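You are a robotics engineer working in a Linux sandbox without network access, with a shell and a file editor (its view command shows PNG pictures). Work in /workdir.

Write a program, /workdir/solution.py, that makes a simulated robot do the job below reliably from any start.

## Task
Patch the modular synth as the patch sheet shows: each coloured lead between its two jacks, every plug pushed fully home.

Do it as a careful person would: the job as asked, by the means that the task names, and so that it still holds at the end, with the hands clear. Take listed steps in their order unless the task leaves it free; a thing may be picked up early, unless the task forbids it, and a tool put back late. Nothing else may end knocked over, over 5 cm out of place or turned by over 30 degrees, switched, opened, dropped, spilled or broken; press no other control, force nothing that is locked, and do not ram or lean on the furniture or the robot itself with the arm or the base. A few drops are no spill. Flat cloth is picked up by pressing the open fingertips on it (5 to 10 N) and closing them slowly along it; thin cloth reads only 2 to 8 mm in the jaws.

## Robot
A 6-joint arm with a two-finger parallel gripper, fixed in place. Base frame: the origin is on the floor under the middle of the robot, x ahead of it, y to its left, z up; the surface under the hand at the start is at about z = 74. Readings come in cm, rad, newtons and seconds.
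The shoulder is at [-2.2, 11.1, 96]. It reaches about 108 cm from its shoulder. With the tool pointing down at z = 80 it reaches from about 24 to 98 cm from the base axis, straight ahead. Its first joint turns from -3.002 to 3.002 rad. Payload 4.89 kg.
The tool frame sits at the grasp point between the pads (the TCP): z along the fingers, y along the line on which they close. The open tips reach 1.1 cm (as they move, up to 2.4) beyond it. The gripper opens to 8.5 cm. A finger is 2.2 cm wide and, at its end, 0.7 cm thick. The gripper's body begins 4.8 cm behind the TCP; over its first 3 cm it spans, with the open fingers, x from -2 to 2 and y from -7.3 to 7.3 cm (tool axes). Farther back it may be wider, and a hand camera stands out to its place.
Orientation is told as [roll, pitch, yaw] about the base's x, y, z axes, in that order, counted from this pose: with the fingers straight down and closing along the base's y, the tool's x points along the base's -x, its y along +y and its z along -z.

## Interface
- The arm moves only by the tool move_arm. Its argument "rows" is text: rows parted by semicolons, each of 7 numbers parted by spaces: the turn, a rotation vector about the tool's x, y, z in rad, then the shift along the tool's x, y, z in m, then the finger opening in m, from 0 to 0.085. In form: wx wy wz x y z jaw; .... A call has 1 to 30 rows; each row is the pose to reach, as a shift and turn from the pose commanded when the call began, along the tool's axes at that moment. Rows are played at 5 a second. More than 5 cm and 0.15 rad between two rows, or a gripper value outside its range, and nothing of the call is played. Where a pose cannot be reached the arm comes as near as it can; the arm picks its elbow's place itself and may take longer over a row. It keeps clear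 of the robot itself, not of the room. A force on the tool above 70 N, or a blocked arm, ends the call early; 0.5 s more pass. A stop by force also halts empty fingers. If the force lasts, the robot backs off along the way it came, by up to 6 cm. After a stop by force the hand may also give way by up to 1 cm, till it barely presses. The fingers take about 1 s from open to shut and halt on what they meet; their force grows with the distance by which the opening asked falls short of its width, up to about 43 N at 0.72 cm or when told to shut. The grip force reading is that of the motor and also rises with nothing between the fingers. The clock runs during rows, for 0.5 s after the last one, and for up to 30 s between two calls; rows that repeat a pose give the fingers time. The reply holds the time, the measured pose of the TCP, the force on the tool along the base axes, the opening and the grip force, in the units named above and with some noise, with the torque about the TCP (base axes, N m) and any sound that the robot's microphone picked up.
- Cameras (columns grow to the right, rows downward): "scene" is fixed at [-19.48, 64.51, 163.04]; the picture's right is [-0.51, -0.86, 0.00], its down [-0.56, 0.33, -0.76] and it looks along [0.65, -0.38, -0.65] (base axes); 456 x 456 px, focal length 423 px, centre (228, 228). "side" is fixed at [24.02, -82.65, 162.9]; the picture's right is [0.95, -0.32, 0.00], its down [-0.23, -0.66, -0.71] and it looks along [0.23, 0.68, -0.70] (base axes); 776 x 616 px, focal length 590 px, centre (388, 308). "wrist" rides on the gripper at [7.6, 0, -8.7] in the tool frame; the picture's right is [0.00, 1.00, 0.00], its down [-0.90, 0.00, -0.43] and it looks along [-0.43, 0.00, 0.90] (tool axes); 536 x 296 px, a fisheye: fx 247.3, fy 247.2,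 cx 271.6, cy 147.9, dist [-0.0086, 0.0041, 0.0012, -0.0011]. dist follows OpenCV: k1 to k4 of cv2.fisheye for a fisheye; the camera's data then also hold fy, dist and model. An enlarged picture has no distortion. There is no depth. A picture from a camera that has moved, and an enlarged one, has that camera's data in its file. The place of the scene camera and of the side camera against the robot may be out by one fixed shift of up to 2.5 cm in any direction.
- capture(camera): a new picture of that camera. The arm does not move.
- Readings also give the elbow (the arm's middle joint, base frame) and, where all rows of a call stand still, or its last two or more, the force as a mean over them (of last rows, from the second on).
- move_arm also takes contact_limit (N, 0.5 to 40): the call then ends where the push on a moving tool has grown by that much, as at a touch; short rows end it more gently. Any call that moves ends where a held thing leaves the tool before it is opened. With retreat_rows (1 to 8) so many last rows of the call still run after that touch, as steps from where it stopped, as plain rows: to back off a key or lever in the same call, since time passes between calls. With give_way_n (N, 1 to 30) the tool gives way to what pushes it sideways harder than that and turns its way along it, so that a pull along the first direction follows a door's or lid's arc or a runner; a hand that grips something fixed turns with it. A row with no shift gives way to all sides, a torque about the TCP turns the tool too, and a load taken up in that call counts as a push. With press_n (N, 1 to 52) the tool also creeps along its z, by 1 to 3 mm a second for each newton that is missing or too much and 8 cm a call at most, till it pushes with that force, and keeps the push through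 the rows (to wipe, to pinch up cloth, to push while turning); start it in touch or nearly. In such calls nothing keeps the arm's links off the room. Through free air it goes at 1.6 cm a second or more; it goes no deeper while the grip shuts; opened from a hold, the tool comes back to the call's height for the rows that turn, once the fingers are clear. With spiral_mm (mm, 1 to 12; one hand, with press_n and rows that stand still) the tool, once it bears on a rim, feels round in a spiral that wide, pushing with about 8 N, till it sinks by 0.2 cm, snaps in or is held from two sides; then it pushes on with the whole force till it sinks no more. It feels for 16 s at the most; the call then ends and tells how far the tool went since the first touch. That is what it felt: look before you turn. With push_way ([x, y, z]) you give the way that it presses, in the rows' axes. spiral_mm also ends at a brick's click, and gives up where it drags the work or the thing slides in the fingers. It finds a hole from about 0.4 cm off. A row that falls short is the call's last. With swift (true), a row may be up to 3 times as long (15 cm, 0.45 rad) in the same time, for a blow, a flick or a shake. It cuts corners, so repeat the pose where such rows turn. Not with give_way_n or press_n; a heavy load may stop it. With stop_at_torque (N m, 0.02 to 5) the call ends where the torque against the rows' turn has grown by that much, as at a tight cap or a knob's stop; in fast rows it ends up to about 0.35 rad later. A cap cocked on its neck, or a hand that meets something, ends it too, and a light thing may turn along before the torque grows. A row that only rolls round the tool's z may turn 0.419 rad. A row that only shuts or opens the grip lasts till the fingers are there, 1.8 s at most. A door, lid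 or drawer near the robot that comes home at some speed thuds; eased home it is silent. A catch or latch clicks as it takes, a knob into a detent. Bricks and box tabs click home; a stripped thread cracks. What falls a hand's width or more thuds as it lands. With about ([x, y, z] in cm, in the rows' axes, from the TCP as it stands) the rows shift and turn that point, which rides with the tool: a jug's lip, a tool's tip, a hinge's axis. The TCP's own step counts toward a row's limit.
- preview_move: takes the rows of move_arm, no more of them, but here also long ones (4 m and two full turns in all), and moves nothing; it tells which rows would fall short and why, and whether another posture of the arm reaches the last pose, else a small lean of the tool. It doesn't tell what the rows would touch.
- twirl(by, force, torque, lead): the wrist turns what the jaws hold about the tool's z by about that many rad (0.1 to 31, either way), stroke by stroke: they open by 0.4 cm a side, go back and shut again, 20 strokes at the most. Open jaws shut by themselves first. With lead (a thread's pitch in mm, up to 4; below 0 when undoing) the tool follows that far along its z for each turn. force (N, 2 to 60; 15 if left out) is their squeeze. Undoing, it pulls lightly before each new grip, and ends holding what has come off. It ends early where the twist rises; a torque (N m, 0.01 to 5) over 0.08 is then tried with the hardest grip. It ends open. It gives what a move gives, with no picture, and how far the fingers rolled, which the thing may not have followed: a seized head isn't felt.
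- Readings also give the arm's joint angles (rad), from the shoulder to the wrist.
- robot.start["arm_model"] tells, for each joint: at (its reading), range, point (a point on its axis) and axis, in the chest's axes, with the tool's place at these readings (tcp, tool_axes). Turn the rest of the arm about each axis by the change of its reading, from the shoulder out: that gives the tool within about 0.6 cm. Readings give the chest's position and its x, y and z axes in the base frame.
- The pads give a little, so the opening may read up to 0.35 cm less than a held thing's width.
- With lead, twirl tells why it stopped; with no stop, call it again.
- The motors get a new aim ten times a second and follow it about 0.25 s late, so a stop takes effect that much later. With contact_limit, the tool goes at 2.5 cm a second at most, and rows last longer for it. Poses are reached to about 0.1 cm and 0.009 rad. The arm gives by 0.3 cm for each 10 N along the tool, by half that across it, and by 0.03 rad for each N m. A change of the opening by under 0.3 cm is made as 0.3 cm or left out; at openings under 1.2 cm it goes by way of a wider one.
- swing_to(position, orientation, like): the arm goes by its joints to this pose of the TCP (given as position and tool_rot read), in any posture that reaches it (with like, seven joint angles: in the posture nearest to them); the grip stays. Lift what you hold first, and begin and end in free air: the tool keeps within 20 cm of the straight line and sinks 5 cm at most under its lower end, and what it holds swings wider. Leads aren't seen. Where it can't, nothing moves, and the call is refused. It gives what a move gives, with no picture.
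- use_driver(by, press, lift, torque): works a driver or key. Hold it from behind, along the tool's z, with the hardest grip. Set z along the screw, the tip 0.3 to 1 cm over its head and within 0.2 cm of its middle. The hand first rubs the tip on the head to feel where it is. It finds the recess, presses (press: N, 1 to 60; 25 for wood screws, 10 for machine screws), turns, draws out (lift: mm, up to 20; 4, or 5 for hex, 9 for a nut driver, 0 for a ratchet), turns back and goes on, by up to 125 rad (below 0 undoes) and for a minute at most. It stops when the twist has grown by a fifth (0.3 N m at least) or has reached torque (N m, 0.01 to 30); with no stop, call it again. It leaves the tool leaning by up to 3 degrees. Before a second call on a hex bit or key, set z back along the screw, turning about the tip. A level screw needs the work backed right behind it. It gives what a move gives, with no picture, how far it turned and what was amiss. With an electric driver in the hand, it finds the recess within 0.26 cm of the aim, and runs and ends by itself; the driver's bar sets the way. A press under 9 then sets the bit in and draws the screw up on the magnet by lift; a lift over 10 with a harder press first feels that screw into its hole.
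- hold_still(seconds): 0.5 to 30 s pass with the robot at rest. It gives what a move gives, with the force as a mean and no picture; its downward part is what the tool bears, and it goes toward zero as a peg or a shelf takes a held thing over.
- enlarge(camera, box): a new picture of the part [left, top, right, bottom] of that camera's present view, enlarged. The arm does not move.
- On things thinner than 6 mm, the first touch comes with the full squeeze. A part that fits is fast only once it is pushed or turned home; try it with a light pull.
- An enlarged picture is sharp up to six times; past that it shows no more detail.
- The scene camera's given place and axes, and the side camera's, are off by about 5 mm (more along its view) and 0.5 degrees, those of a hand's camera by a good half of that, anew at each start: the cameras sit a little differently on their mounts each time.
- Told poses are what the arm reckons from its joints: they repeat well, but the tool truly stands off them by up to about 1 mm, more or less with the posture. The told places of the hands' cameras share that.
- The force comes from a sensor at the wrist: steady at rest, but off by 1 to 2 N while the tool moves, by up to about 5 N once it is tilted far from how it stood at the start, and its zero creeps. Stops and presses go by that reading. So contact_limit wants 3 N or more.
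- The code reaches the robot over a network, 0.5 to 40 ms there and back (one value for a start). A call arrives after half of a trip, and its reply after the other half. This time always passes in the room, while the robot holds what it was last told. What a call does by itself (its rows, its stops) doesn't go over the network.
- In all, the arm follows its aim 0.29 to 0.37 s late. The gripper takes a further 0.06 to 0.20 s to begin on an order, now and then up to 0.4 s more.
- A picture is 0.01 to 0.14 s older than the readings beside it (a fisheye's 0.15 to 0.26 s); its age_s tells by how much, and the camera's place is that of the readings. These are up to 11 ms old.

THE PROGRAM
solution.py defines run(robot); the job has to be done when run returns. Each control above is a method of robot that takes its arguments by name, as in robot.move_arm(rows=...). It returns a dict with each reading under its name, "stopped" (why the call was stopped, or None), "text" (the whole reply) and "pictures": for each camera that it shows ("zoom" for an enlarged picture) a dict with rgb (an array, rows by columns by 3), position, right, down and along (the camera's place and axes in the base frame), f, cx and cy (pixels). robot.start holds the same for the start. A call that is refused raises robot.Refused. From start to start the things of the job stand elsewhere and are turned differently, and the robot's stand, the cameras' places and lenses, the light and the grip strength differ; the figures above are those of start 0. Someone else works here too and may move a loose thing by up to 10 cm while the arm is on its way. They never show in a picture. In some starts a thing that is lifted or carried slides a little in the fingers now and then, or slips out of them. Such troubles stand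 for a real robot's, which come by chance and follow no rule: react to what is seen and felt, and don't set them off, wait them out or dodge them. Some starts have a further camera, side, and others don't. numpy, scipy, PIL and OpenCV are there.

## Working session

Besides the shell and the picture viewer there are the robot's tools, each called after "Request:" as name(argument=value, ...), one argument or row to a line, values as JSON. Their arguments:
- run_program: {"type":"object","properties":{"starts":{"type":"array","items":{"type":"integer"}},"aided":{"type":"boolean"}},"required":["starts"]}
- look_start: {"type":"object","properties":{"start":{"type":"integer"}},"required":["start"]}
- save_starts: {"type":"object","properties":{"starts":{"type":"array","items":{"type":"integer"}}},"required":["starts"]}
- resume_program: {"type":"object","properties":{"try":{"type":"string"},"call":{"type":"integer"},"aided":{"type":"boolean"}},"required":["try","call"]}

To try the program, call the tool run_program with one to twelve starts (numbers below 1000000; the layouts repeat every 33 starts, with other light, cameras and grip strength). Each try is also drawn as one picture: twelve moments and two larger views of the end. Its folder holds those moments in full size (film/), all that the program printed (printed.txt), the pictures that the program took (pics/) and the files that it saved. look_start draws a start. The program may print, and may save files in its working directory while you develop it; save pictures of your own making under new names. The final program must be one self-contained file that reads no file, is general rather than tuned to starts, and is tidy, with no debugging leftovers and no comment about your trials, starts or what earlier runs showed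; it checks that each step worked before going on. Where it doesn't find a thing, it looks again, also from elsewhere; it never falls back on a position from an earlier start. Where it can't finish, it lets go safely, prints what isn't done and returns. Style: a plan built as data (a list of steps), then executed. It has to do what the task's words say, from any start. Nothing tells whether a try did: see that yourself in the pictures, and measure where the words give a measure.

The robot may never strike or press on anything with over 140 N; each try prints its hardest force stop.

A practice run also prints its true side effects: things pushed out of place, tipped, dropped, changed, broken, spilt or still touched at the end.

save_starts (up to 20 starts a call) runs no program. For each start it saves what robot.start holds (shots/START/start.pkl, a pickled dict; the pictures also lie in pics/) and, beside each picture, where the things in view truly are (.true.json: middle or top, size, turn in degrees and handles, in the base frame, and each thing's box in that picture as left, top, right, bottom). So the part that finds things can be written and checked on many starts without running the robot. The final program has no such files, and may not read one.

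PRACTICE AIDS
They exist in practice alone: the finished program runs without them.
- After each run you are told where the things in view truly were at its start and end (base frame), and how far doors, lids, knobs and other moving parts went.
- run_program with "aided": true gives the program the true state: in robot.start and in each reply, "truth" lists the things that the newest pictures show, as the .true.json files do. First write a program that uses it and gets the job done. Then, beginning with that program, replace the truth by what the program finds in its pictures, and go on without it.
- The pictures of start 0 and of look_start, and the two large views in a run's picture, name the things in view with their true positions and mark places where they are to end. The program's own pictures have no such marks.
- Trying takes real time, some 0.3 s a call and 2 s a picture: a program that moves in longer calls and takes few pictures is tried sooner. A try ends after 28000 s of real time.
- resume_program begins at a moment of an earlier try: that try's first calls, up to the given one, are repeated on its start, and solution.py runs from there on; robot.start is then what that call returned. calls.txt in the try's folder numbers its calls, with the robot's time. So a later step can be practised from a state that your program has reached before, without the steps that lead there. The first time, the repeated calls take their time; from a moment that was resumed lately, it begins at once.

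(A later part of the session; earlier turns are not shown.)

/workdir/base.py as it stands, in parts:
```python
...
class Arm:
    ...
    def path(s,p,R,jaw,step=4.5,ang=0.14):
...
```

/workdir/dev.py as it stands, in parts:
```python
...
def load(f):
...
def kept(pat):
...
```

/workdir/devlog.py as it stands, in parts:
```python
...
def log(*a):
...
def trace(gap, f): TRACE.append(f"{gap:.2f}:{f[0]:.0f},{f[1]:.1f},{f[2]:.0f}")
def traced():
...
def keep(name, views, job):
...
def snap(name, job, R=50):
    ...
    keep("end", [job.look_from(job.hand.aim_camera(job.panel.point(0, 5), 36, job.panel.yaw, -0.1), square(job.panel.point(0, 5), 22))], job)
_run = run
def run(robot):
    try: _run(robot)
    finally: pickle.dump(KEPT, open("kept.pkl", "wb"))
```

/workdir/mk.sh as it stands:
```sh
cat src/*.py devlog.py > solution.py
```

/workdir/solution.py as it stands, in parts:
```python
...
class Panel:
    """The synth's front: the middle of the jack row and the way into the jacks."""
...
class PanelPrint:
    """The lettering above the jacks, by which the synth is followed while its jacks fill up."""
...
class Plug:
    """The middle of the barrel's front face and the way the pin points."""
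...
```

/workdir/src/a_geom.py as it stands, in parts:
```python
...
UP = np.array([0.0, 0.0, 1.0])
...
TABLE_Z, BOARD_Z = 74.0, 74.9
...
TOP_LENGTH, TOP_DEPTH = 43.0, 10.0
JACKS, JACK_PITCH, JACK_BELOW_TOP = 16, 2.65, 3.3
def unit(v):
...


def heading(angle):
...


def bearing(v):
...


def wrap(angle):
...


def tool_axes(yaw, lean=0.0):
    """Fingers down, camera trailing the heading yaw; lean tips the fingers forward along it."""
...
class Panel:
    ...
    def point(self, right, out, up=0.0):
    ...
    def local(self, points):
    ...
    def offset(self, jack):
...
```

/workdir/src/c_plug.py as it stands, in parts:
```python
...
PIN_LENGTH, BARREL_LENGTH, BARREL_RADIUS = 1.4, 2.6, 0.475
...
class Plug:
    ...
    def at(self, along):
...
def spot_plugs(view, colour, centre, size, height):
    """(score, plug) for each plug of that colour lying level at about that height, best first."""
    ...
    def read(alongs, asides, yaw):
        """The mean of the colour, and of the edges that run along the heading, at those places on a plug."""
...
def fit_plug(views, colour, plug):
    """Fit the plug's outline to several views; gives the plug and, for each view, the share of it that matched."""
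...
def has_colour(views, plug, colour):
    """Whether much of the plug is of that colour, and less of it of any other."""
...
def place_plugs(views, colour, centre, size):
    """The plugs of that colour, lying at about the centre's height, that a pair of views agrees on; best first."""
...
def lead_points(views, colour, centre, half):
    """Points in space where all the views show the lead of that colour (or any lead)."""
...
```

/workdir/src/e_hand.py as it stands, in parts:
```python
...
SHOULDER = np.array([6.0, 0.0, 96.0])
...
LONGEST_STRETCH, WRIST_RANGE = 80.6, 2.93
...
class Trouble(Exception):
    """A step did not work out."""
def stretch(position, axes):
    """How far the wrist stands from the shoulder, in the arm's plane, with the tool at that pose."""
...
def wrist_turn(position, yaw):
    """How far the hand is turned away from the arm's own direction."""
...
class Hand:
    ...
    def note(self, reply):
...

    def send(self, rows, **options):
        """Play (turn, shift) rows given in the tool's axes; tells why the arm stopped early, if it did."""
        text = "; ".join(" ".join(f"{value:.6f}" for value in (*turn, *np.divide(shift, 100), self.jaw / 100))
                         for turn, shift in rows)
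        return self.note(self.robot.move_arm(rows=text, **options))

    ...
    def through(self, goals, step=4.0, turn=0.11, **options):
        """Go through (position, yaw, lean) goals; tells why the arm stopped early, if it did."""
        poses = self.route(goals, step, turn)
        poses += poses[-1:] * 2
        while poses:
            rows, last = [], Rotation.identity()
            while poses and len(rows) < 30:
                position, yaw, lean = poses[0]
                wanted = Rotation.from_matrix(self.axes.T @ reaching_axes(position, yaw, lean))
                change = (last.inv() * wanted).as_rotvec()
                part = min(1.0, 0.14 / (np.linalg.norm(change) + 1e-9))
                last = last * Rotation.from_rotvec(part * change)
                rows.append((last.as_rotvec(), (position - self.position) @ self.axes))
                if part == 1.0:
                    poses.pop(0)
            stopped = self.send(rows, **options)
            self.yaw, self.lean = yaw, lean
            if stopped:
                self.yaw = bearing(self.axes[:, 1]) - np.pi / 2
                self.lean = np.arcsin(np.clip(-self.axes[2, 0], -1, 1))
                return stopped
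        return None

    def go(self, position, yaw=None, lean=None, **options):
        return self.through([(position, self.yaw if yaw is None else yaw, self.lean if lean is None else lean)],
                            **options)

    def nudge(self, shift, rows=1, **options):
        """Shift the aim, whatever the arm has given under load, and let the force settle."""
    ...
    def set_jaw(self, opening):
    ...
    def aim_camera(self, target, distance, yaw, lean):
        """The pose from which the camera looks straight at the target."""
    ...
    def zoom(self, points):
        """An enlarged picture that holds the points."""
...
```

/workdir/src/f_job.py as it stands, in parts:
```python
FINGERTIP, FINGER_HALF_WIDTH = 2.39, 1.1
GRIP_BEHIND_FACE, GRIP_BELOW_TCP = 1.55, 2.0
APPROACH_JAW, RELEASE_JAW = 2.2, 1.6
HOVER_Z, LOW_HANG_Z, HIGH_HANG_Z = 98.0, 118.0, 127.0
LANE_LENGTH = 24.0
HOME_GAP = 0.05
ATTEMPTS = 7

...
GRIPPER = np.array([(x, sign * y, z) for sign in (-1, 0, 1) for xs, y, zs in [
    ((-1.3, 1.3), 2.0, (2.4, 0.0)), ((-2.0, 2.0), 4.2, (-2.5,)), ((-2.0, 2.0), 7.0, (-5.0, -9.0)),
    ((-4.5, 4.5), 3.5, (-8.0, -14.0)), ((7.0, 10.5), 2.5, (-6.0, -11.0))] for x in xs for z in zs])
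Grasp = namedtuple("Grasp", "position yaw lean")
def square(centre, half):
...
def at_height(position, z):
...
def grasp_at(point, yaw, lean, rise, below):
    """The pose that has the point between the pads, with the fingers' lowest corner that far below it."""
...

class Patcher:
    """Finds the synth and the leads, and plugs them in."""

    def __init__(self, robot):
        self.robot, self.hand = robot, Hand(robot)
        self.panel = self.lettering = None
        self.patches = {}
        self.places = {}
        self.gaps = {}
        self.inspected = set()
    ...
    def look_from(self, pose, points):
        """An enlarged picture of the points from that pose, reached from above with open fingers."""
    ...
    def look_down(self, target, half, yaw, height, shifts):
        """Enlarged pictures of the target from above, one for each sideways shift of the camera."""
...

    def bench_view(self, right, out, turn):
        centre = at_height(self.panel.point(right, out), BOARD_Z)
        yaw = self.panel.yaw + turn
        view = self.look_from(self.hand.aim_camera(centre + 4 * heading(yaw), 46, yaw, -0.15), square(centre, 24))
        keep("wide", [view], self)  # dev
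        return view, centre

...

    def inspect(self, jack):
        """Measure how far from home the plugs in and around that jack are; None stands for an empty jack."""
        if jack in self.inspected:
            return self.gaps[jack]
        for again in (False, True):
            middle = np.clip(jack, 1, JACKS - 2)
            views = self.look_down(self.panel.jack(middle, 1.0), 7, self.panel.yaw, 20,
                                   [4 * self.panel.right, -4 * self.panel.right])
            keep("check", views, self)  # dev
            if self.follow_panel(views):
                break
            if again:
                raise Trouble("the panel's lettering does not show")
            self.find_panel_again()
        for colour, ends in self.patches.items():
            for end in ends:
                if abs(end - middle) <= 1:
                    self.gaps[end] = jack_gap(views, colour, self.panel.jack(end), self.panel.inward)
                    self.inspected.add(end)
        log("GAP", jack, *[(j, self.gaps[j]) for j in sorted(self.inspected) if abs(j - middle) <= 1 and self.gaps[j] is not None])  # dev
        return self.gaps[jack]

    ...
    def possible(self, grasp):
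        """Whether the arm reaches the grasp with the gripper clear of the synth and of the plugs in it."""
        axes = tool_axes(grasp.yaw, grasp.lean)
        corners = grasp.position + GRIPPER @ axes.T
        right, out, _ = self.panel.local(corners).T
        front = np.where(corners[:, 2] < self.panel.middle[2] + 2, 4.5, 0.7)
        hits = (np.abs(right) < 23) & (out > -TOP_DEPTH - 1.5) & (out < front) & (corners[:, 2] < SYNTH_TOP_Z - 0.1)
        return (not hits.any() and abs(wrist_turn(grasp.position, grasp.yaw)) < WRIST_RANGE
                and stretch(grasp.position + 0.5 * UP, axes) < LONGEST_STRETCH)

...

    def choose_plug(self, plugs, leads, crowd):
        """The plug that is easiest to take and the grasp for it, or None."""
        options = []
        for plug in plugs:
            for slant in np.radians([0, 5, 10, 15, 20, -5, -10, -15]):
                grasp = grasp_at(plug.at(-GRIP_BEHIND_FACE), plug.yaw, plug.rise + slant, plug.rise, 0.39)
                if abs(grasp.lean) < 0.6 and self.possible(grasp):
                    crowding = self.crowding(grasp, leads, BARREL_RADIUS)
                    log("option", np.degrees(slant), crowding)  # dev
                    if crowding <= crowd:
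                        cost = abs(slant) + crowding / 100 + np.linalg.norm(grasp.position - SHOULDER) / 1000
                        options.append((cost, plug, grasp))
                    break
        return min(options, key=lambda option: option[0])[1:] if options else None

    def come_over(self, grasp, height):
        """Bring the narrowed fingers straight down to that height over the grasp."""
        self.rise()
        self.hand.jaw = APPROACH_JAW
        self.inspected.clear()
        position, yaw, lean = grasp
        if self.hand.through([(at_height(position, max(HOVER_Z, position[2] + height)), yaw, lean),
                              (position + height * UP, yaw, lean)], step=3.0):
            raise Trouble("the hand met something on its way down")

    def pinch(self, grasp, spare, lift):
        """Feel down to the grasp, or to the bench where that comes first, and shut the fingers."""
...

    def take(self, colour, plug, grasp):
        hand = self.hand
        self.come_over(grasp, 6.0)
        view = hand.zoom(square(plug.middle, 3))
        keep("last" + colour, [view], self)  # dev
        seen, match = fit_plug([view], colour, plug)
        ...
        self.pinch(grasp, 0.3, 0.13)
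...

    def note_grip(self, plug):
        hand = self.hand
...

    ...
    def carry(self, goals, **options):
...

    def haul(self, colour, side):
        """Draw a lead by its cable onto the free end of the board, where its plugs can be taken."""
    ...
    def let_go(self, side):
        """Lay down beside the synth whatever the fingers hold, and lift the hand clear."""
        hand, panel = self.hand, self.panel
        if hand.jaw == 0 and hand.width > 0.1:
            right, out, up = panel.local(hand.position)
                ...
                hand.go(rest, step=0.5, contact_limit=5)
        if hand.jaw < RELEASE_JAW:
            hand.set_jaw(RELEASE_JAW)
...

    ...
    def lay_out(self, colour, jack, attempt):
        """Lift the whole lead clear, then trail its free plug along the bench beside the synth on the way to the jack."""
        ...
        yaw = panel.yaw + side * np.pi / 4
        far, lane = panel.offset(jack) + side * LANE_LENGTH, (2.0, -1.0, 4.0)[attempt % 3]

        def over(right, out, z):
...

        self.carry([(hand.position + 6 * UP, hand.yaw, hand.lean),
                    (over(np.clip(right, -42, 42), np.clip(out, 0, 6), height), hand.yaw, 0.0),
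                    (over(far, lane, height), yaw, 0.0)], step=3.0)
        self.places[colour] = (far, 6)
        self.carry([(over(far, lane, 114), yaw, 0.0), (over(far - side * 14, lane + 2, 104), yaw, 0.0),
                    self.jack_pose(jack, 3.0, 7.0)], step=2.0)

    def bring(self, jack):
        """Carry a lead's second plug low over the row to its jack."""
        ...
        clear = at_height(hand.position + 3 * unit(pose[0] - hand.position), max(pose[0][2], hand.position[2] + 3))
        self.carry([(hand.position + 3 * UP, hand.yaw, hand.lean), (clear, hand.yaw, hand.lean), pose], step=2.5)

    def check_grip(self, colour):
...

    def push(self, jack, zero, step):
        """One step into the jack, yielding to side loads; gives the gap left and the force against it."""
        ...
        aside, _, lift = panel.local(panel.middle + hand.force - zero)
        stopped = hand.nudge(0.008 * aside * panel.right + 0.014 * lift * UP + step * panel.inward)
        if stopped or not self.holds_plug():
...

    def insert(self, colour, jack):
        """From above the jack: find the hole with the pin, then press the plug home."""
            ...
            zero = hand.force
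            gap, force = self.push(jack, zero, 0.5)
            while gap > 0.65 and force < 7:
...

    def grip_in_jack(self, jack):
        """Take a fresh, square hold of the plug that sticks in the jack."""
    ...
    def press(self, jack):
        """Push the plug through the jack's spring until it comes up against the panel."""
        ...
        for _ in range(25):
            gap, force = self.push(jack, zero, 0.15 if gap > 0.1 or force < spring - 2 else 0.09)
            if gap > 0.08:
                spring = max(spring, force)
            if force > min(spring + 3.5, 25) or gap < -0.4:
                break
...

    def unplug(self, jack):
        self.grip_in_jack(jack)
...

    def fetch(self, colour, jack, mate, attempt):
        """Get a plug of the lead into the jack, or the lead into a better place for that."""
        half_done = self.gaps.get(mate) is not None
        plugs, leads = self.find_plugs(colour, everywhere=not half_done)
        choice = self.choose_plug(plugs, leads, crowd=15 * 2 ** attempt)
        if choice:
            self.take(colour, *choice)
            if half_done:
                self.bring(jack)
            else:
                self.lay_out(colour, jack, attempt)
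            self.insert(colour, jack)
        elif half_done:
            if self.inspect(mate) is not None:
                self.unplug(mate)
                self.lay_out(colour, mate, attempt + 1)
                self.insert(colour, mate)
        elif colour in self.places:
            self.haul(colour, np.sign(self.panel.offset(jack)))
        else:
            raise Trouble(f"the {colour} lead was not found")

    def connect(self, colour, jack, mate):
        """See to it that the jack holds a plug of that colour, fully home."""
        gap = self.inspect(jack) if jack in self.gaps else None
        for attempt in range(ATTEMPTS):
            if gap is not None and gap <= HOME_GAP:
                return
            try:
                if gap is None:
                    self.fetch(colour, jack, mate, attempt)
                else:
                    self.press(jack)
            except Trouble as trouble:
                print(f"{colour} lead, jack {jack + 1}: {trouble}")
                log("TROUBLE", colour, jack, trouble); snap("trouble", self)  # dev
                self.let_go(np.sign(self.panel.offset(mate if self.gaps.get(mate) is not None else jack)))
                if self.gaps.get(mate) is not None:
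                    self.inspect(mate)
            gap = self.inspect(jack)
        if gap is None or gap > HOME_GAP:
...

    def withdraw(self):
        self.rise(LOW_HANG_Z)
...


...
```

```bash
cd /workdir; python3 - <<'E'
s=open('src/e_hand.py').read()
old=s[s.index("            stopped = self.send(rows, **options)\n            self.yaw"):s.index("    def go(self")]
s=s.replace(old,'''            stopped = self.send(rows, **options)
            self.yaw, self.lean = yaw, lean
            if not stopped and np.linalg.norm(self.position - position) > 0.9:
                log("SHORT", self.position, position, self.reply["text"][:400])  # dev
                stopped = "the arm fell short"
            if stopped:
                self.yaw = bearing(self.axes[:, 1]) - np.pi / 2
                self.lean = np.arcsin(np.clip(-self.axes[2, 0], -1, 1))
                return stopped
        return None

''')
open('src/e_hand.py','w').write(s)

s=open('src/f_job.py').read()
def sub(a,b,new):
    global s
    i=s.index(a); j=s.index(b,i); s=s[:i]+new+s[j:]
s=s.replace("HOME_GAP = 0.05\nATTEMPTS = 7","HOME_GAP = 0.07\nSNAG_FORCE = 8.0\nATTEMPTS = 5")
sub("class Patcher:",'    """Finds the synth','''def plug_grasp(plug, slant):
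    return grasp_at(plug.at(-GRIP_BEHIND_FACE), plug.yaw, plug.rise + slant, plug.rise, 0.39)


class Patcher:
''')
sub("    def bench_view(","    def inspect(",'''    def bench_guesses(self, right, out, turn, colours, detailed=False):
        """(score, colour, plug) for what may be loose plugs round that place on the bench, best first."""
        panel = self.panel
        centre, yaw = at_height(panel.point(right, out), BOARD_Z), panel.yaw + turn
        pose = self.hand.aim_camera(centre + 4 * heading(yaw), 46, yaw, -0.15)
        guesses = []
        for middle, half in [(corner, 14) for corner in square(centre, 12)] if detailed else [(centre, 24)]:
            view = self.look_from(pose, square(middle, half))
            keep("wide", [view], self)  # dev
            guesses += [(score, colour, plug) for colour in colours
                        for score, plug in spot_plugs(view, colour, middle, 2.6 * half, BOARD_Z)
                        if self.on_bench(view, colour, plug)]
        return sorted(guesses, key=lambda guess: -guess[0])

    def on_bench(self, view, colour, plug):
        """Whether the view shows the bench at the plug's place, and not the synth or a plug in one of its jacks."""
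        right, out, up = self.panel.local(np.linspace(plug.middle, view.position, 80)).T
        hidden = (np.abs(right) < 22.5) & (out > -TOP_DEPTH - 0.5) & (out < 0.3) & (up < JACK_BELOW_TOP)
        for jack in self.patches[colour]:
            if self.gaps.get(jack) is not None:
                hidden |= np.linalg.norm([right - self.panel.offset(jack), out - 1.5, up], axis=0) < 1.8
        return abs(right[0]) < 80 and -30 < out[0] < 25 and not hidden.any()

    def survey(self):
        """Note roughly where each lead's plugs lie."""
        guesses = [guess for right in (-46, 0, 46) for guess in self.bench_guesses(right, 0, 0.0, self.patches)]
        for _, colour, plug in sorted(guesses, key=lambda guess: guess[0]):
            self.places[colour] = self.panel.local(plug.middle)[:2]
        log("survey", *[(c, max(g[0] for g in guesses if g[1] == c), self.places[c]) for c in self.places])  # dev

    def close_look(self, colour, guess):
        """The plugs of that colour near the guess, and the pair of views that shows them."""
        turn = np.clip(wrist_turn(guess.middle, guess.yaw), -2.6, 2.6)
        yaw = turn - wrist_turn(guess.middle, 0.0)
        across = unit(np.cross(UP, guess.axis))
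        views = self.look_down(guess.middle, 7, yaw, 29, [6 * across, -6 * across])
        keep("near" + colour, views, self)  # dev
        plugs = place_plugs(views, colour, guess.middle, 16)
        log(colour, *[(self.panel.local(p.middle), np.degrees([wrap(p.yaw - self.panel.yaw), p.rise]), p.m) for p in plugs])  # dev
        return plugs, views

    def find_plugs(self, colour, search):
        """Look for a lead's loose plugs where it was last seen, then from other sides, then at the places to search."""
        last = [self.places[colour]] if colour in self.places else []
        looks = [(place, turn, detailed) for places, turn, detailed in [
            (last, 0.0, False), (last, 0.0, True), (search, 0.0, False), (last, 1.2, True), (last, -1.2, True),
            (search, 0.0, True)] for place in places]
        for (right, out), turn, detailed in looks:
            tried = []
            for score, _, guess in self.bench_guesses(np.clip(right, -52, 52), np.clip(out, -6, 6), turn, [colour], detailed):
                if len(tried) < 2 and score > 0.17 and all(np.linalg.norm(guess.middle - other) > 5 for other in tried):
                    tried.append(guess.middle)
                    plugs, views = self.close_look(colour, guess)
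                    if plugs:
                        self.places[colour] = self.panel.local(plugs[0].middle)[:2]
                        return plugs, views
        return [], []

''')
s=s.replace('''        return (not hits.any() and abs''','''        hits |= (GRIPPER[:, 2] < 0) & (corners[:, 2] < BOARD_Z + 1.2)
        return (not hits.any() and abs''')
sub("    def choose_plug(","    def come_over(",'''    def choose_plug(self, plugs, views, crowd):
        """The plug that is easiest to take and the fingers' slant to it, or None."""
        options = []
        for plug in plugs:
            slants = [slant for slant in np.radians([0, 5, 10, 15, -5, -10, -15]) if self.possible(plug_grasp(plug, slant))]
            if slants:
                grasp = plug_grasp(plug, slants[0])
                crowding = self.crowding(grasp, lead_points(views, None, plug.middle, 3), BARREL_RADIUS)
                log("option", np.degrees(slants[0]), crowding)  # dev
                if crowding <= crowd:
                    cost = abs(slants[0]) + crowding / 100 + np.linalg.norm(grasp.position - SHOULDER) / 1000
                    options.append((cost, plug, slants[0]))
        return min(options, key=lambda option: option[0])[1:] if options else None

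''')
sub("    def take(","    def note_grip(",'''    def take(self, colour, views, plug, slant):
        """Make sure from close above that the plug still lies there, and take it by its barrel."""
        self.come_over(plug_grasp(plug, slant), 6.0)
        view = self.hand.zoom(square(plug.middle, 3))
        keep("last" + colour, [view], self)  # dev
        seen, matches = fit_plug([*views, view], colour, plug)
        log("last look", matches, seen.middle - plug.middle, np.degrees(seen.rise - plug.rise))  # dev
        if matches[-1] < 0.4 or not has_colour([view], seen, colour):
            raise Trouble(f"the {colour} plug is no longer where it was seen")
        self.pinch(plug_grasp(seen, slant), 0.3, 0.13)
        self.note_grip(seen)

''')
s=s.replace('''    def haul(self, colour, side):''','''    def rake(self, plug):
        """Draw a plug that lies out of reach nearer, with the fingertips set down beyond it."""
        hand = self.hand
        yaw = -2.8 - wrist_turn(plug.middle, 0.0)
        corner = plug.at(-BARREL_LENGTH) - 1.8 * heading(yaw) - BARREL_RADIUS * UP
        for lean in -np.radians(np.arange(0, 55, 2)):
            position = corner - tool_axes(yaw, lean) @ [-FINGER_HALF_WIDTH, 0, FINGERTIP]
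            if stretch(position + 3 * UP, tool_axes(yaw, lean)) < LONGEST_STRETCH:
                break
        self.come_over(Grasp(position, yaw, lean), 3.0, 0.6)
        touched = hand.go(position - 0.4 * UP, yaw, lean, step=0.3, contact_limit=4)
        log("rake", np.degrees(lean), touched, hand.position - position)  # dev
        position = at_height(position, hand.position[2] + (0.2 if touched else 0.6))
        distance = np.linalg.norm((corner - SHOULDER)[:2]) - EASY_REACH
        stopped = hand.through([(position, yaw, lean), (position + distance * heading(yaw), yaw, lean)], step=1.0, contact_limit=6)
        log("raked", distance, stopped); snap("raked", self)  # dev
        hand.go(hand.position - 1.5 * heading(yaw) + 2 * UP, yaw, lean)

    def haul(self, colour, side):''')
s=s.replace("LANE_LENGTH = 24.0","LANE_LENGTH, EASY_REACH = 24.0, 88.0")
s=s.replace("    def come_over(self, grasp, height):","    def come_over(self, grasp, height, jaw=APPROACH_JAW):").replace("        self.hand.jaw = APPROACH_JAW\n        self.inspected","        self.hand.jaw = jaw\n        self.inspected")
sub("        if hand.jaw == 0 and hand.width > 0.1:","        if hand.jaw < RELEASE_JAW:",'''        holding = hand.jaw == 0 and hand.width > 0.1
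        right, out, up = panel.local(hand.position)
        if holding and abs(right) < 23 and out < 6 and abs(up) < 6:
            holding = not hand.nudge(-2.5 * panel.inward, rows=16, contact_limit=6)
        if holding and hand.position[2] > BOARD_Z + 4:
            rest = at_height(panel.point(side * 29, 6), BOARD_Z + FINGERTIP)
            height = panel.middle[2] + 9
            hand.through([(at_height(hand.position, max(height, hand.position[2] - 10)), hand.yaw, hand.lean),
                          (at_height(rest, height), panel.yaw, 0.0), (rest + 3 * UP, panel.yaw, 0.0)],
                         contact_limit=SNAG_FORCE)
            hand.go(at_height(hand.position, rest[2]), step=0.5, contact_limit=5)
''')
s=s.replace('''                    (over(far, lane, height), yaw, 0.0)], step=3.0)''','''                    (over(far, lane, height), yaw, 0.0)], step=3.0)''')
sub("        self.carry([(hand.position + 6 * UP","        self.places[colour] = (far, 6)",'''        self.carry([(hand.position + 6 * UP, hand.yaw, hand.lean),
                    (over(np.clip(right, -42, 42), np.clip(out, 0, 6), height), hand.yaw, 0.0)],
                   contact_limit=SNAG_FORCE if tangled else None)
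        self.carry([(over(far, lane, height), yaw, 0.0)], step=3.0)
''')
s=s.replace("        far, lane = panel.offset","        tangled = attempt > 0 or abs(right) < 30\n        far, lane = panel.offset")
s=s.replace("(clear, hand.yaw, hand.lean), pose], step=2.5)","(clear, hand.yaw, hand.lean), pose],\n                   contact_limit=SNAG_FORCE)")
s=s.replace("    def push(self, jack, zero, step):","    def push(self, zero, step, weight=0.0):").replace("self.push(jack, zero,","self.push(zero,").replace("0.014 * lift * UP","0.014 * (lift - weight) * UP")
s=s.replace("0.15 if gap > 0.1 or force < spring - 2 else 0.09)","0.15 if gap > 0.1 or force < spring - 2 else 0.09, WEIGHT(force))").replace("or gap < -0.4:","or gap < -0.25:")
s=s.replace("ATTEMPTS = 5\n","ATTEMPTS = 5\nWEIGHT = lambda force: 0.0\n")
sub("    def unplug(","    def withdraw(",'''    def fetch(self, colour, jack, mate, attempt):
        """Get a plug of the lead into the jack, or the lead into a better place for that."""
        half_done = self.gaps.get(mate) is not None
        search = [(self.panel.offset(mate), 6)] if half_done else [(right, 0) for right in (-46, 0, 46)]
        plugs, views = self.find_plugs(colour, search)
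        choice = self.choose_plug(plugs, views, crowd=15 * 2 ** attempt)
        nearest = min(plugs, key=lambda plug: np.linalg.norm(plug.middle - SHOULDER), default=None)
        if choice:
            self.take(colour, views, *choice)
            if half_done:
                self.bring(jack)
            else:
                self.lay_out(colour, jack, attempt)
            self.insert(colour, jack)
        elif nearest and np.linalg.norm((nearest.middle - SHOULDER)[:2]) > EASY_REACH + 2:
            self.rake(nearest)
        elif colour in self.places and not half_done:
            self.haul(colour, np.sign(self.panel.offset(jack)))
        else:
            raise Trouble(f"the {colour} lead was not found")

    def connect(self, colour, jack, mate):
        """See to it that the jack holds a plug of that colour, fully home."""
        gap = self.inspect(jack) if self.gaps.get(jack) is not None else None
        for attempt in range(ATTEMPTS):
            if gap is not None and gap <= HOME_GAP:
                return
            try:
                if gap is None:
                    self.fetch(colour, jack, mate, attempt)
                else:
                    self.press(jack)
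            except Trouble as trouble:
                print(f"{colour} lead, jack {jack + 1}: {trouble}")
                log("TROUBLE", colour, jack, trouble); snap("trouble", self); give_up(self)  # dev
                self.let_go(np.sign(self.panel.offset(mate if self.gaps.get(mate) is not None else jack)))
            gap = self.inspect(jack)
        if gap is None or gap > HOME_GAP:
            raise Trouble("no plug is home in it")

''')
s=s.replace("    def send(self","    def send(self")
open('src/f_job.py','w').write(s)
s=open('src/e_hand.py').read()
s=s.replace("        return self.note(self.robot.move_arm(rows=text, **options))","        return self.note(self.robot.move_arm(rows=text, **{name: value for name, value in options.items() if value}))")
open('src/e_hand.py','w').write(s)
d=open('devlog.py').read()
d=d.replace("_run = run",'''class GiveUp(Exception): pass
TROUBLES = []
def give_up(job):
    TROUBLES.append(1)
    if len(TROUBLES) >= 5 or job.hand.reply["clock"] > 1700: raise GiveUp
_run = run''').replace("    finally:","    except GiveUp: print('gave up (dev)')\n    finally:")
open('devlog.py','w').write(d)
E
sh mk.sh; grep -n -E '^#' runs/014_start2/log.txt | sed -n 95,100p;  awk '$2>828 && $2<866' runs/014_start2/calls.txt | tr '\n' ';' | sed 's/ s move_arm//g'
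```

```text
255:# 94 lastyellow 799.90
259:# 95 pre 825.30
261:# 96 heldyellow 825.30
266:# 97 check 864.80
268:# 98 again 868.30
269:# 99 check 887.60
564 829.2;565 830.5;566 831.7;567 832.9;568 834.1;569 835.3;570 836.5;571 837.7;572 839.5;573 840.8;574 842.4;575 843.6;576 844.8;577 846.0;578 847.2;579 848.4;580 849.6;581 850.9;582 852.1;583 853.3;584 854.5;585 855.7;586 856.9;587 858.8;588 860.4;589 861.8;590 863.2;591 863.2 s enlarge;592 864.8;593 864.8 s enlarge;
```

```bash
cd /workdir; tail -n 42 runs/013_start2/solution.py | cut -c1-200; ls *.py
```

```text
    open("log.txt", "a").write(" ".join(_fmt(x) for x in a) + "\n")
def keep(name, pictures, job):
    p = job.panel
    KEPT.append(dict(name=name, pics=pictures, panel=p and (p.middle, p.yaw), mount=job.hand.mount, pose=(job.hand.position, job.hand.axes),
                     grip=job.grip and (job.grip.face, job.grip.axis)))
    log("#", len(KEPT) - 1, name, job.hand.reply["clock"])
def snap(name, job, R=50):
    P = job.panel.point(0, 5, 0); v = View(job.robot.start["pictures"]["scene"]); uv = v.project(P)
    r = R * v.focal[0] / np.linalg.norm(P - v.position); h, w = v.rgb.shape[:2]
    box = [int(max(uv[0] - r, 0)), int(max(uv[1] - r, 0)), int(min(uv[0] + r, w)), int(min(uv[1] + r, h))]
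    keep(name, [job.robot.enlarge(camera="scene", box=box)["pictures"]["zoom"]], job)
def dump():
    pickle.dump(KEPT, open("kept.pkl", "wb"))
def probe(job,jack,dp,dy,tag=''):
    hand=job.hand
    hand.go(*job.jack_pose(jack,3.0,7.0))
    right=job.panel.offset(jack)
    job.follow_panel([hand.zoom([job.panel.point(np.clip(right + aside, -22, 22), 0, up) for aside in (-14, 14) for up in (0, 3)])])
    panel=job.panel
    def pose(out):
        lean=np.arcsin(job.grip.axis[2])+np.radians(dp); yaw=panel.yaw+np.radians(dy)
        return panel.point(right,out)-tool_axes(yaw,lean)@job.grip.face,yaw,lean
    hand.go(*pose(2.0),step=1.5); hand.go(*pose(1.7))
    zero=hand.force; t0=np.array(hand.reply['ft_torque']); tr=[]
    for _ in range(30):
        out = panel.local(hand.position + hand.axes @ job.grip.face)[1]
        F=hand.force-zero; aside,push,lift=panel.local(panel.middle+F)
        M=np.array(hand.reply['ft_torque'])-t0-np.cross((panel.point(right,-0.5)-hand.position)/100,F); M=panel.local(panel.middle+M)*100
        if out<1.0: tr.append(f"{out:.2f}:{aside:.0f},{push:.1f},{lift:.0f}|{M[0]:.0f},{M[2]:.0f}")
        if out<0.12 or push>19: break
        hand.nudge(0.008*aside*panel.right+0.014*lift*UP+(0.3 if out>0.6 else 0.15)*panel.inward)
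    log('PROBE',jack,dp,dy,' '.join(tr))
    hand.nudge(-2.6*panel.inward,rows=12)
def run(robot):
    job=Patcher(robot)
    try:
        job.find_synth(); panel=job.panel
        job.take(job.loose_plugs('red',panel.point(-3,8,-9.5),22)[0])
        job.hand.go(job.hand.position+16*UP)
        for j,dp,dy in [(7,0,0),(7,0,0),(7,2,0),(7,-2,0),(7,0,2),(7,0,-2),(8,0,0),(9,0,0),(5,0,0),(3,0,0),(6,0,0),(7,0,0)]: probe(job,j,dp,dy)
        job.held_picture('held')
    finally: dump()
base.py
c1.py
c2.py
c3.py
c4.py
c5.py
dev.py
devlog.py
f1.py
f2.py
f3.py
f4.py
f5.py
f6.py
g1.py
g2.py
g3.py
g4.py
g5.py
k.py
lay.py
mkset.py
mont.py
sh.py
solution.py
t1.py
t2.py
t3.py
t4.py
t5.py
t6.py
tr.py
```

```bash
cd /workdir; python3 - <<'E'
d=open('devlog.py').read()
d=d.replace("grip=job.grip and (job.grip.face, job.grip.axis)))","grip=job.grip and (job.grip.face, job.grip.axis), gaps=dict(job.gaps), places=dict(job.places), jaw=job.hand.jaw))")
d=d.replace('name, job.hand.reply["clock"])','name, job.hand.reply["clock"], "call", job.robot.calls)')
d=d.replace("_run = run",'''class Counted:
    def __init__(self, robot): self.robot, self.calls, self.start, self.Refused = robot, 0, robot.start, robot.Refused
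    def __getattr__(self, name):
        def call(**k):
            r = getattr(self.robot, name)(**k); self.calls += 1; return r
        return call
_run = run''').replace("try: _run(robot)","try: _run(Counted(robot))")
open('devlog.py','w').write(d)
E
cat > resume.py <<'E'
# python3 resume.py RUN KEPTINDEX bodyfile : builds solution.py that restores the state and runs the body
exec(open('dev.py').read())
import base64,zlib,os
run_,i=sys.argv[1],int(sys.argv[2]); cache=f'mine/state_{run_}_{i}.pkl'
if not os.path.exists(cache):
    K=kept(run_); r=[k for k in K if k['name']=='ref'][-1]; k=K[i]
    s=int(run_.split('start')[1]); f=sorted(glob.glob(f'runs/{run_}/pics/*_wrist.json'))[0]; lens=json.load(open(f))
    sc=glob.glob(f'runs/{run_}/pics/000_scene.json') or glob.glob(f'shots/{s}/pics/*scene.json'); sc=json.load(open(sc[0]))
    st=dict(panel=(k['panel'][0].tolist(),float(k['panel'][1])),mount=k['mount'].tolist(),image=PanelPrint(r['V'],r['P']).image.astype(np.float16).tolist(),lens=lens,scene=sc,
      gaps={a:(None if b is None else float(b)) for a,b in k.get('gaps',{}).items()},places={a:[float(x) for x in b] for a,b in k.get('places',{}).items()},jaw=k.get('jaw',8.5),grip=k['grip'] and [g.tolist() for g in k['grip']])
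    pickle.dump(st,open(cache,'wb'))
st=pickle.load(open(cache,'rb'))
code=''.join(open(f).read() for f in sorted(glob.glob('src/*.py')))+open('devlog.py').read()
code+=f'''
import base64,zlib
STATE=pickle.loads(zlib.decompress(base64.b64decode({base64.b64encode(zlib.compress(pickle.dumps(st)))!r})))
def _run(robot):
    st=STATE; robot.start=dict(robot.start); robot.start['pictures']=dict(wrist=robot.capture(camera='wrist')['pictures']['wrist'],scene=robot.capture(camera='scene')['pictures']['scene'])
    job=Patcher(robot); hand=job.hand; job.panel=Panel(*st['panel']); hand.mount=np.array(st['mount']); hand.jaw=st['jaw']
    hand.lean=np.arcsin(np.clip(-hand.axes[2,0],-1,1))
    job.lettering=PanelPrint.__new__(PanelPrint); job.lettering.image=np.array(st['image'],np.float32); job.gaps=st['gaps']; job.places=st['places']; job.grip=st['grip'] and Plug(*st['grip'])
    job.patches={{'blue': [0, 3], 'yellow': [1, 10], 'green': [2, 8], 'red': [5, 7], 'orange': [9, 12], 'purple': [11, 13], 'pink': [14, 15]}}
    body(job,hand)
'''+open(sys.argv[3]).read()
open('solution.py','w').write(code)
E
cat > body.py <<'E'
WEIGHT=lambda force: 8.0 if force>8 else 0.0
def body(job,hand):
    hand.jaw=0.0; job.gaps[1]=0.67; P=job.panel
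    job.press(1); job.inspect(1); log('synth',P.local(job.panel.middle),np.degrees(job.panel.yaw-P.yaw))
E
python3 resume.py 014_start2 96 body.py; ls runs/014_start2/pics | head -4
```

```text
000_scene.json
000_scene.png
000_side.json
000_side.png
```

Request:
resume_program(
  try="014_start2",
  call=572,
)

```text
start 2: the program ran to its end; ended at 891 s after 31 calls; force stops 0; side effects: none; picture: runs/015_start2/film.png
truly, at the start (base frame, cm): blue synth lead middle [44.7, 66.9, 74.2]; blue synth plug middle [55.2, 67.8, 74.5], turned 37.0 degrees; blue synth plug middle [54.7, 63.6, 74.5], turned -6.0 degrees; yellow synth lead middle [58.1, -32.5, 75.1]; yellow synth plug middle [68.3, -30.4, 75.4], turned -44.0 degrees; yellow synth plug middle [68.3, -34.6, 75.4], turned -77.0 degrees; green synth lead middle [58.0, 46.5, 75.1]; green synth plug middle [68.4, 48.6, 75.4], turned 81.0 degrees; green synth plug middle [68.4, 44.4, 75.4], turned -58.0 degrees; red synth lead middle [43.8, 4.0, 75.1]; red synth plug middle [41.7, 14.3, 75.4], turned 162.0 degrees; red synth plug middle [45.9, 14.3, 75.4], turned 167.0 degrees; orange synth lead middle [56.0, -54.2, 74.2]; orange synth plug middle [66.1, -51.6, 74.5], turned -46.0 degrees; orange synth plug middle [66.3, -55.8, 74.5], turned -76.0 degrees; purple synth lead middle [43.8, 35.5, 75.1]
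truly, at the end (base frame, cm): blue synth lead middle [44.7, 66.9, 74.2]; blue synth plug middle [55.2, 67.8, 74.5], turned 37.0 degrees; blue synth plug middle [54.7, 63.6, 74.5], turned -6.0 degrees; yellow synth lead middle [44.6, 29.0, 78.7]; yellow synth plug middle [55.9, 24.0, 84.6], turned -50.0 degrees; yellow synth plug middle [46.1, 42.3, 75.4], turned 169.0 degrees; green synth lead middle [48.6, 13.1, 82.8]; green synth plug middle [56.8, 5.5, 84.7], turned -89.0 degrees; green synth plug middle [56.5, 21.3, 84.7], turned 12.0 degrees; red synth lead middle [48.2, 9.8, 80.9]; red synth plug middle [56.7, 13.4, 84.7], turned 88.0 degrees; red synth plug middle [56.8, 8.1, 84.7], turned 91.0 degrees; orange synth lead middle [56.0, -54.2, 74.2]; orange synth plug middle [66.1, -51.6, 74.5], turned -46.0 degrees; orange synth plug middle [66.3, -55.8, 74.5], turned -76.0 degrees; purple synth lead middle [48.0, -5.1, 81.6]
```

```bash
cd /workdir; cat runs/015_start2/log.txt | cut -c1-400; cat runs/015_start2/printed.txt | tail -5
```

```text
width 0.95 [-1.59 -0.00 1.92] [-1.00 -0.00 0.00]
press 1 0.67:-1,3.0,1 0.61:-1,8.6,2 0.60:-0,10.6,5 0.55:0,15.3,6 0.52:-0,18.4,7 0.48:-1,20.5,7 -0.03:-2,12.4,4 -0.04:-1,15.8,5 -0.06:-2,19.1,8 -0.08:-1,21.7,8 -0.33:-2,15.1,5
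# 0 check 866.10 call 24
panel moved None None
# 1 again 869.60 call 27
# 2 check 891.30 call 31
panel moved [-0.01 0.00] -0.03
GAP 1 [1 0.60] [2 -0.01]
synth [-0.12 -0.45 0.00] -1.31
```

```bash
cd /workdir; cat > body.py <<'E'
def body(job,hand):
    hand.jaw=0.0; job.gaps[1]=0.67; P=job.panel
    zero=job.grip_in_jack(1)
    def state():
        gap=P.local(hand.position + hand.axes @ job.grip.face)[1]; trace(gap,P.local(P.middle+hand.force-zero)); return gap,(zero-hand.force)@P.inward
    def load():
        g,f=state(); TRACE.pop()
        for _ in range(6):
            if f>10.5 or g<-0.1: break
            g,f=job.push(zero,min(0.15,0.03*(12-f)+0.03))
    def wiggle(axis,deg):
        rows=[]
        for a in (1,1,-1,-1,1,1,-1,-1,0,0,0):
            r=Rotation.from_rotvec(np.radians(deg)*a*np.array(axis,float)); p=job.grip.face; rows.append((r.as_rotvec(),p-r.apply(p)))
        st=hand.send(rows); state(); log('wiggle',axis,deg,st,traced())
    for axis,deg in [([1,0,0],0),([1,0,0],4),([1,0,0],4),([0,1,0],1.5),([0,1,0],1.5),([0,0,1],1.5),([0,0,1],1.5),([1,0,0],4),([1,0,0],4)]:
        load(); wiggle(axis,deg)
    hand.nudge(-0.2*P.inward); hand.set_jaw(RELEASE_JAW); hand.go(hand.position+5*UP,step=2.0)
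    job.inspect(1); log('synth',P.local(job.panel.middle),np.degrees(job.panel.yaw-P.yaw))
E
python3 resume.py 014_start2 96 body.py
```

```text
(no output)
```

Request:
resume_program(
  try="014_start2",
  call=572,
)

```text
start 2: the program ran to its end; ended at 888 s after 30 calls; force stops 0; side effects: none; picture: runs/016_start2/film.png
truly, at the start (base frame, cm): blue synth lead middle [44.7, 66.9, 74.2]; blue synth plug middle [55.2, 67.8, 74.5], turned 37.0 degrees; blue synth plug middle [54.7, 63.6, 74.5], turned -6.0 degrees; yellow synth lead middle [58.1, -32.5, 75.1]; yellow synth plug middle [68.3, -30.4, 75.4], turned -44.0 degrees; yellow synth plug middle [68.3, -34.6, 75.4], turned -77.0 degrees; green synth lead middle [58.0, 46.5, 75.1]; green synth plug middle [68.4, 48.6, 75.4], turned 81.0 degrees; green synth plug middle [68.4, 44.4, 75.4], turned -58.0 degrees; red synth lead middle [43.8, 4.0, 75.1]; red synth plug middle [41.7, 14.3, 75.4], turned 162.0 degrees; red synth plug middle [45.9, 14.3, 75.4], turned 167.0 degrees; orange synth lead middle [56.0, -54.2, 74.2]; orange synth plug middle [66.1, -51.6, 74.5], turned -46.0 degrees; orange synth plug middle [66.3, -55.8, 74.5], turned -76.0 degrees; purple synth lead middle [43.8, 35.5, 75.1]
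truly, at the end (base frame, cm): blue synth lead middle [44.7, 66.9, 74.2]; blue synth plug middle [55.2, 67.8, 74.5], turned 37.0 degrees; blue synth plug middle [54.7, 63.6, 74.5], turned -6.0 degrees; yellow synth lead middle [44.4, 29.0, 78.7]; yellow synth plug middle [55.5, 23.8, 84.6], turned -67.0 degrees; yellow synth plug middle [46.1, 42.3, 75.4], turned 169.0 degrees; green synth lead middle [48.1, 12.8, 82.8]; green synth plug middle [56.5, 5.3, 84.7], turned -88.0 degrees; green synth plug middle [55.9, 21.2, 84.7], turned -31.0 degrees; red synth lead middle [47.8, 9.5, 80.9]; red synth plug middle [56.2, 13.2, 84.7], turned 89.0 degrees; red synth plug middle [56.4, 8.0, 84.7], turned 92.0 degrees; orange synth lead middle [56.0, -54.2, 74.2]; orange synth plug middle [66.1, -51.6, 74.5], turned -46.0 degrees; orange synth plug middle [66.3, -55.8, 74.5], turned -76.0 degrees; purple synth lead middle [47.8, -5.4, 81.6]
```

```bash
cd /workdir; cat runs/016_start2/log.txt | cut -c1-400
```

```text
width 0.95 [-1.61 -0.00 1.95] [-1.00 0.00 0.00]
wiggle [1 0 0] 0 None 0.66:-2,3.1,1 0.62:-1,8.5,2 0.57:-1,9.6,2 0.55:-1,11.7,3 0.53:-1,11.4,3
wiggle [1 0 0] 4 None 0.43:0,9.8,3
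wiggle [1 0 0] 4 None 0.42:-1,11.2,1 0.38:0,9.6,1
wiggle [0 1 0] 1.50 None 0.37:-1,11.0,1 0.31:-1,10.7,2
wiggle [0 1 0] 1.50 None 0.28:-1,9.2,1
wiggle [0 0 1] 1.50 None 0.28:1,12.0,1 0.24:0,12.2,1
wiggle [0 0 1] 1.50 None 0.21:-1,11.4,1
wiggle [1 0 0] 4 None 0.16:0,9.2,1
wiggle [1 0 0] 4 None 0.17:1,12.1,1 0.11:-0,10.6,1
# 0 check 887.60 call 30
panel moved [-0.01 -0.09] -0.25
GAP 1 [1 0.34] [2 0.02]
synth [-0.01 -0.09 0.00] -0.25
```

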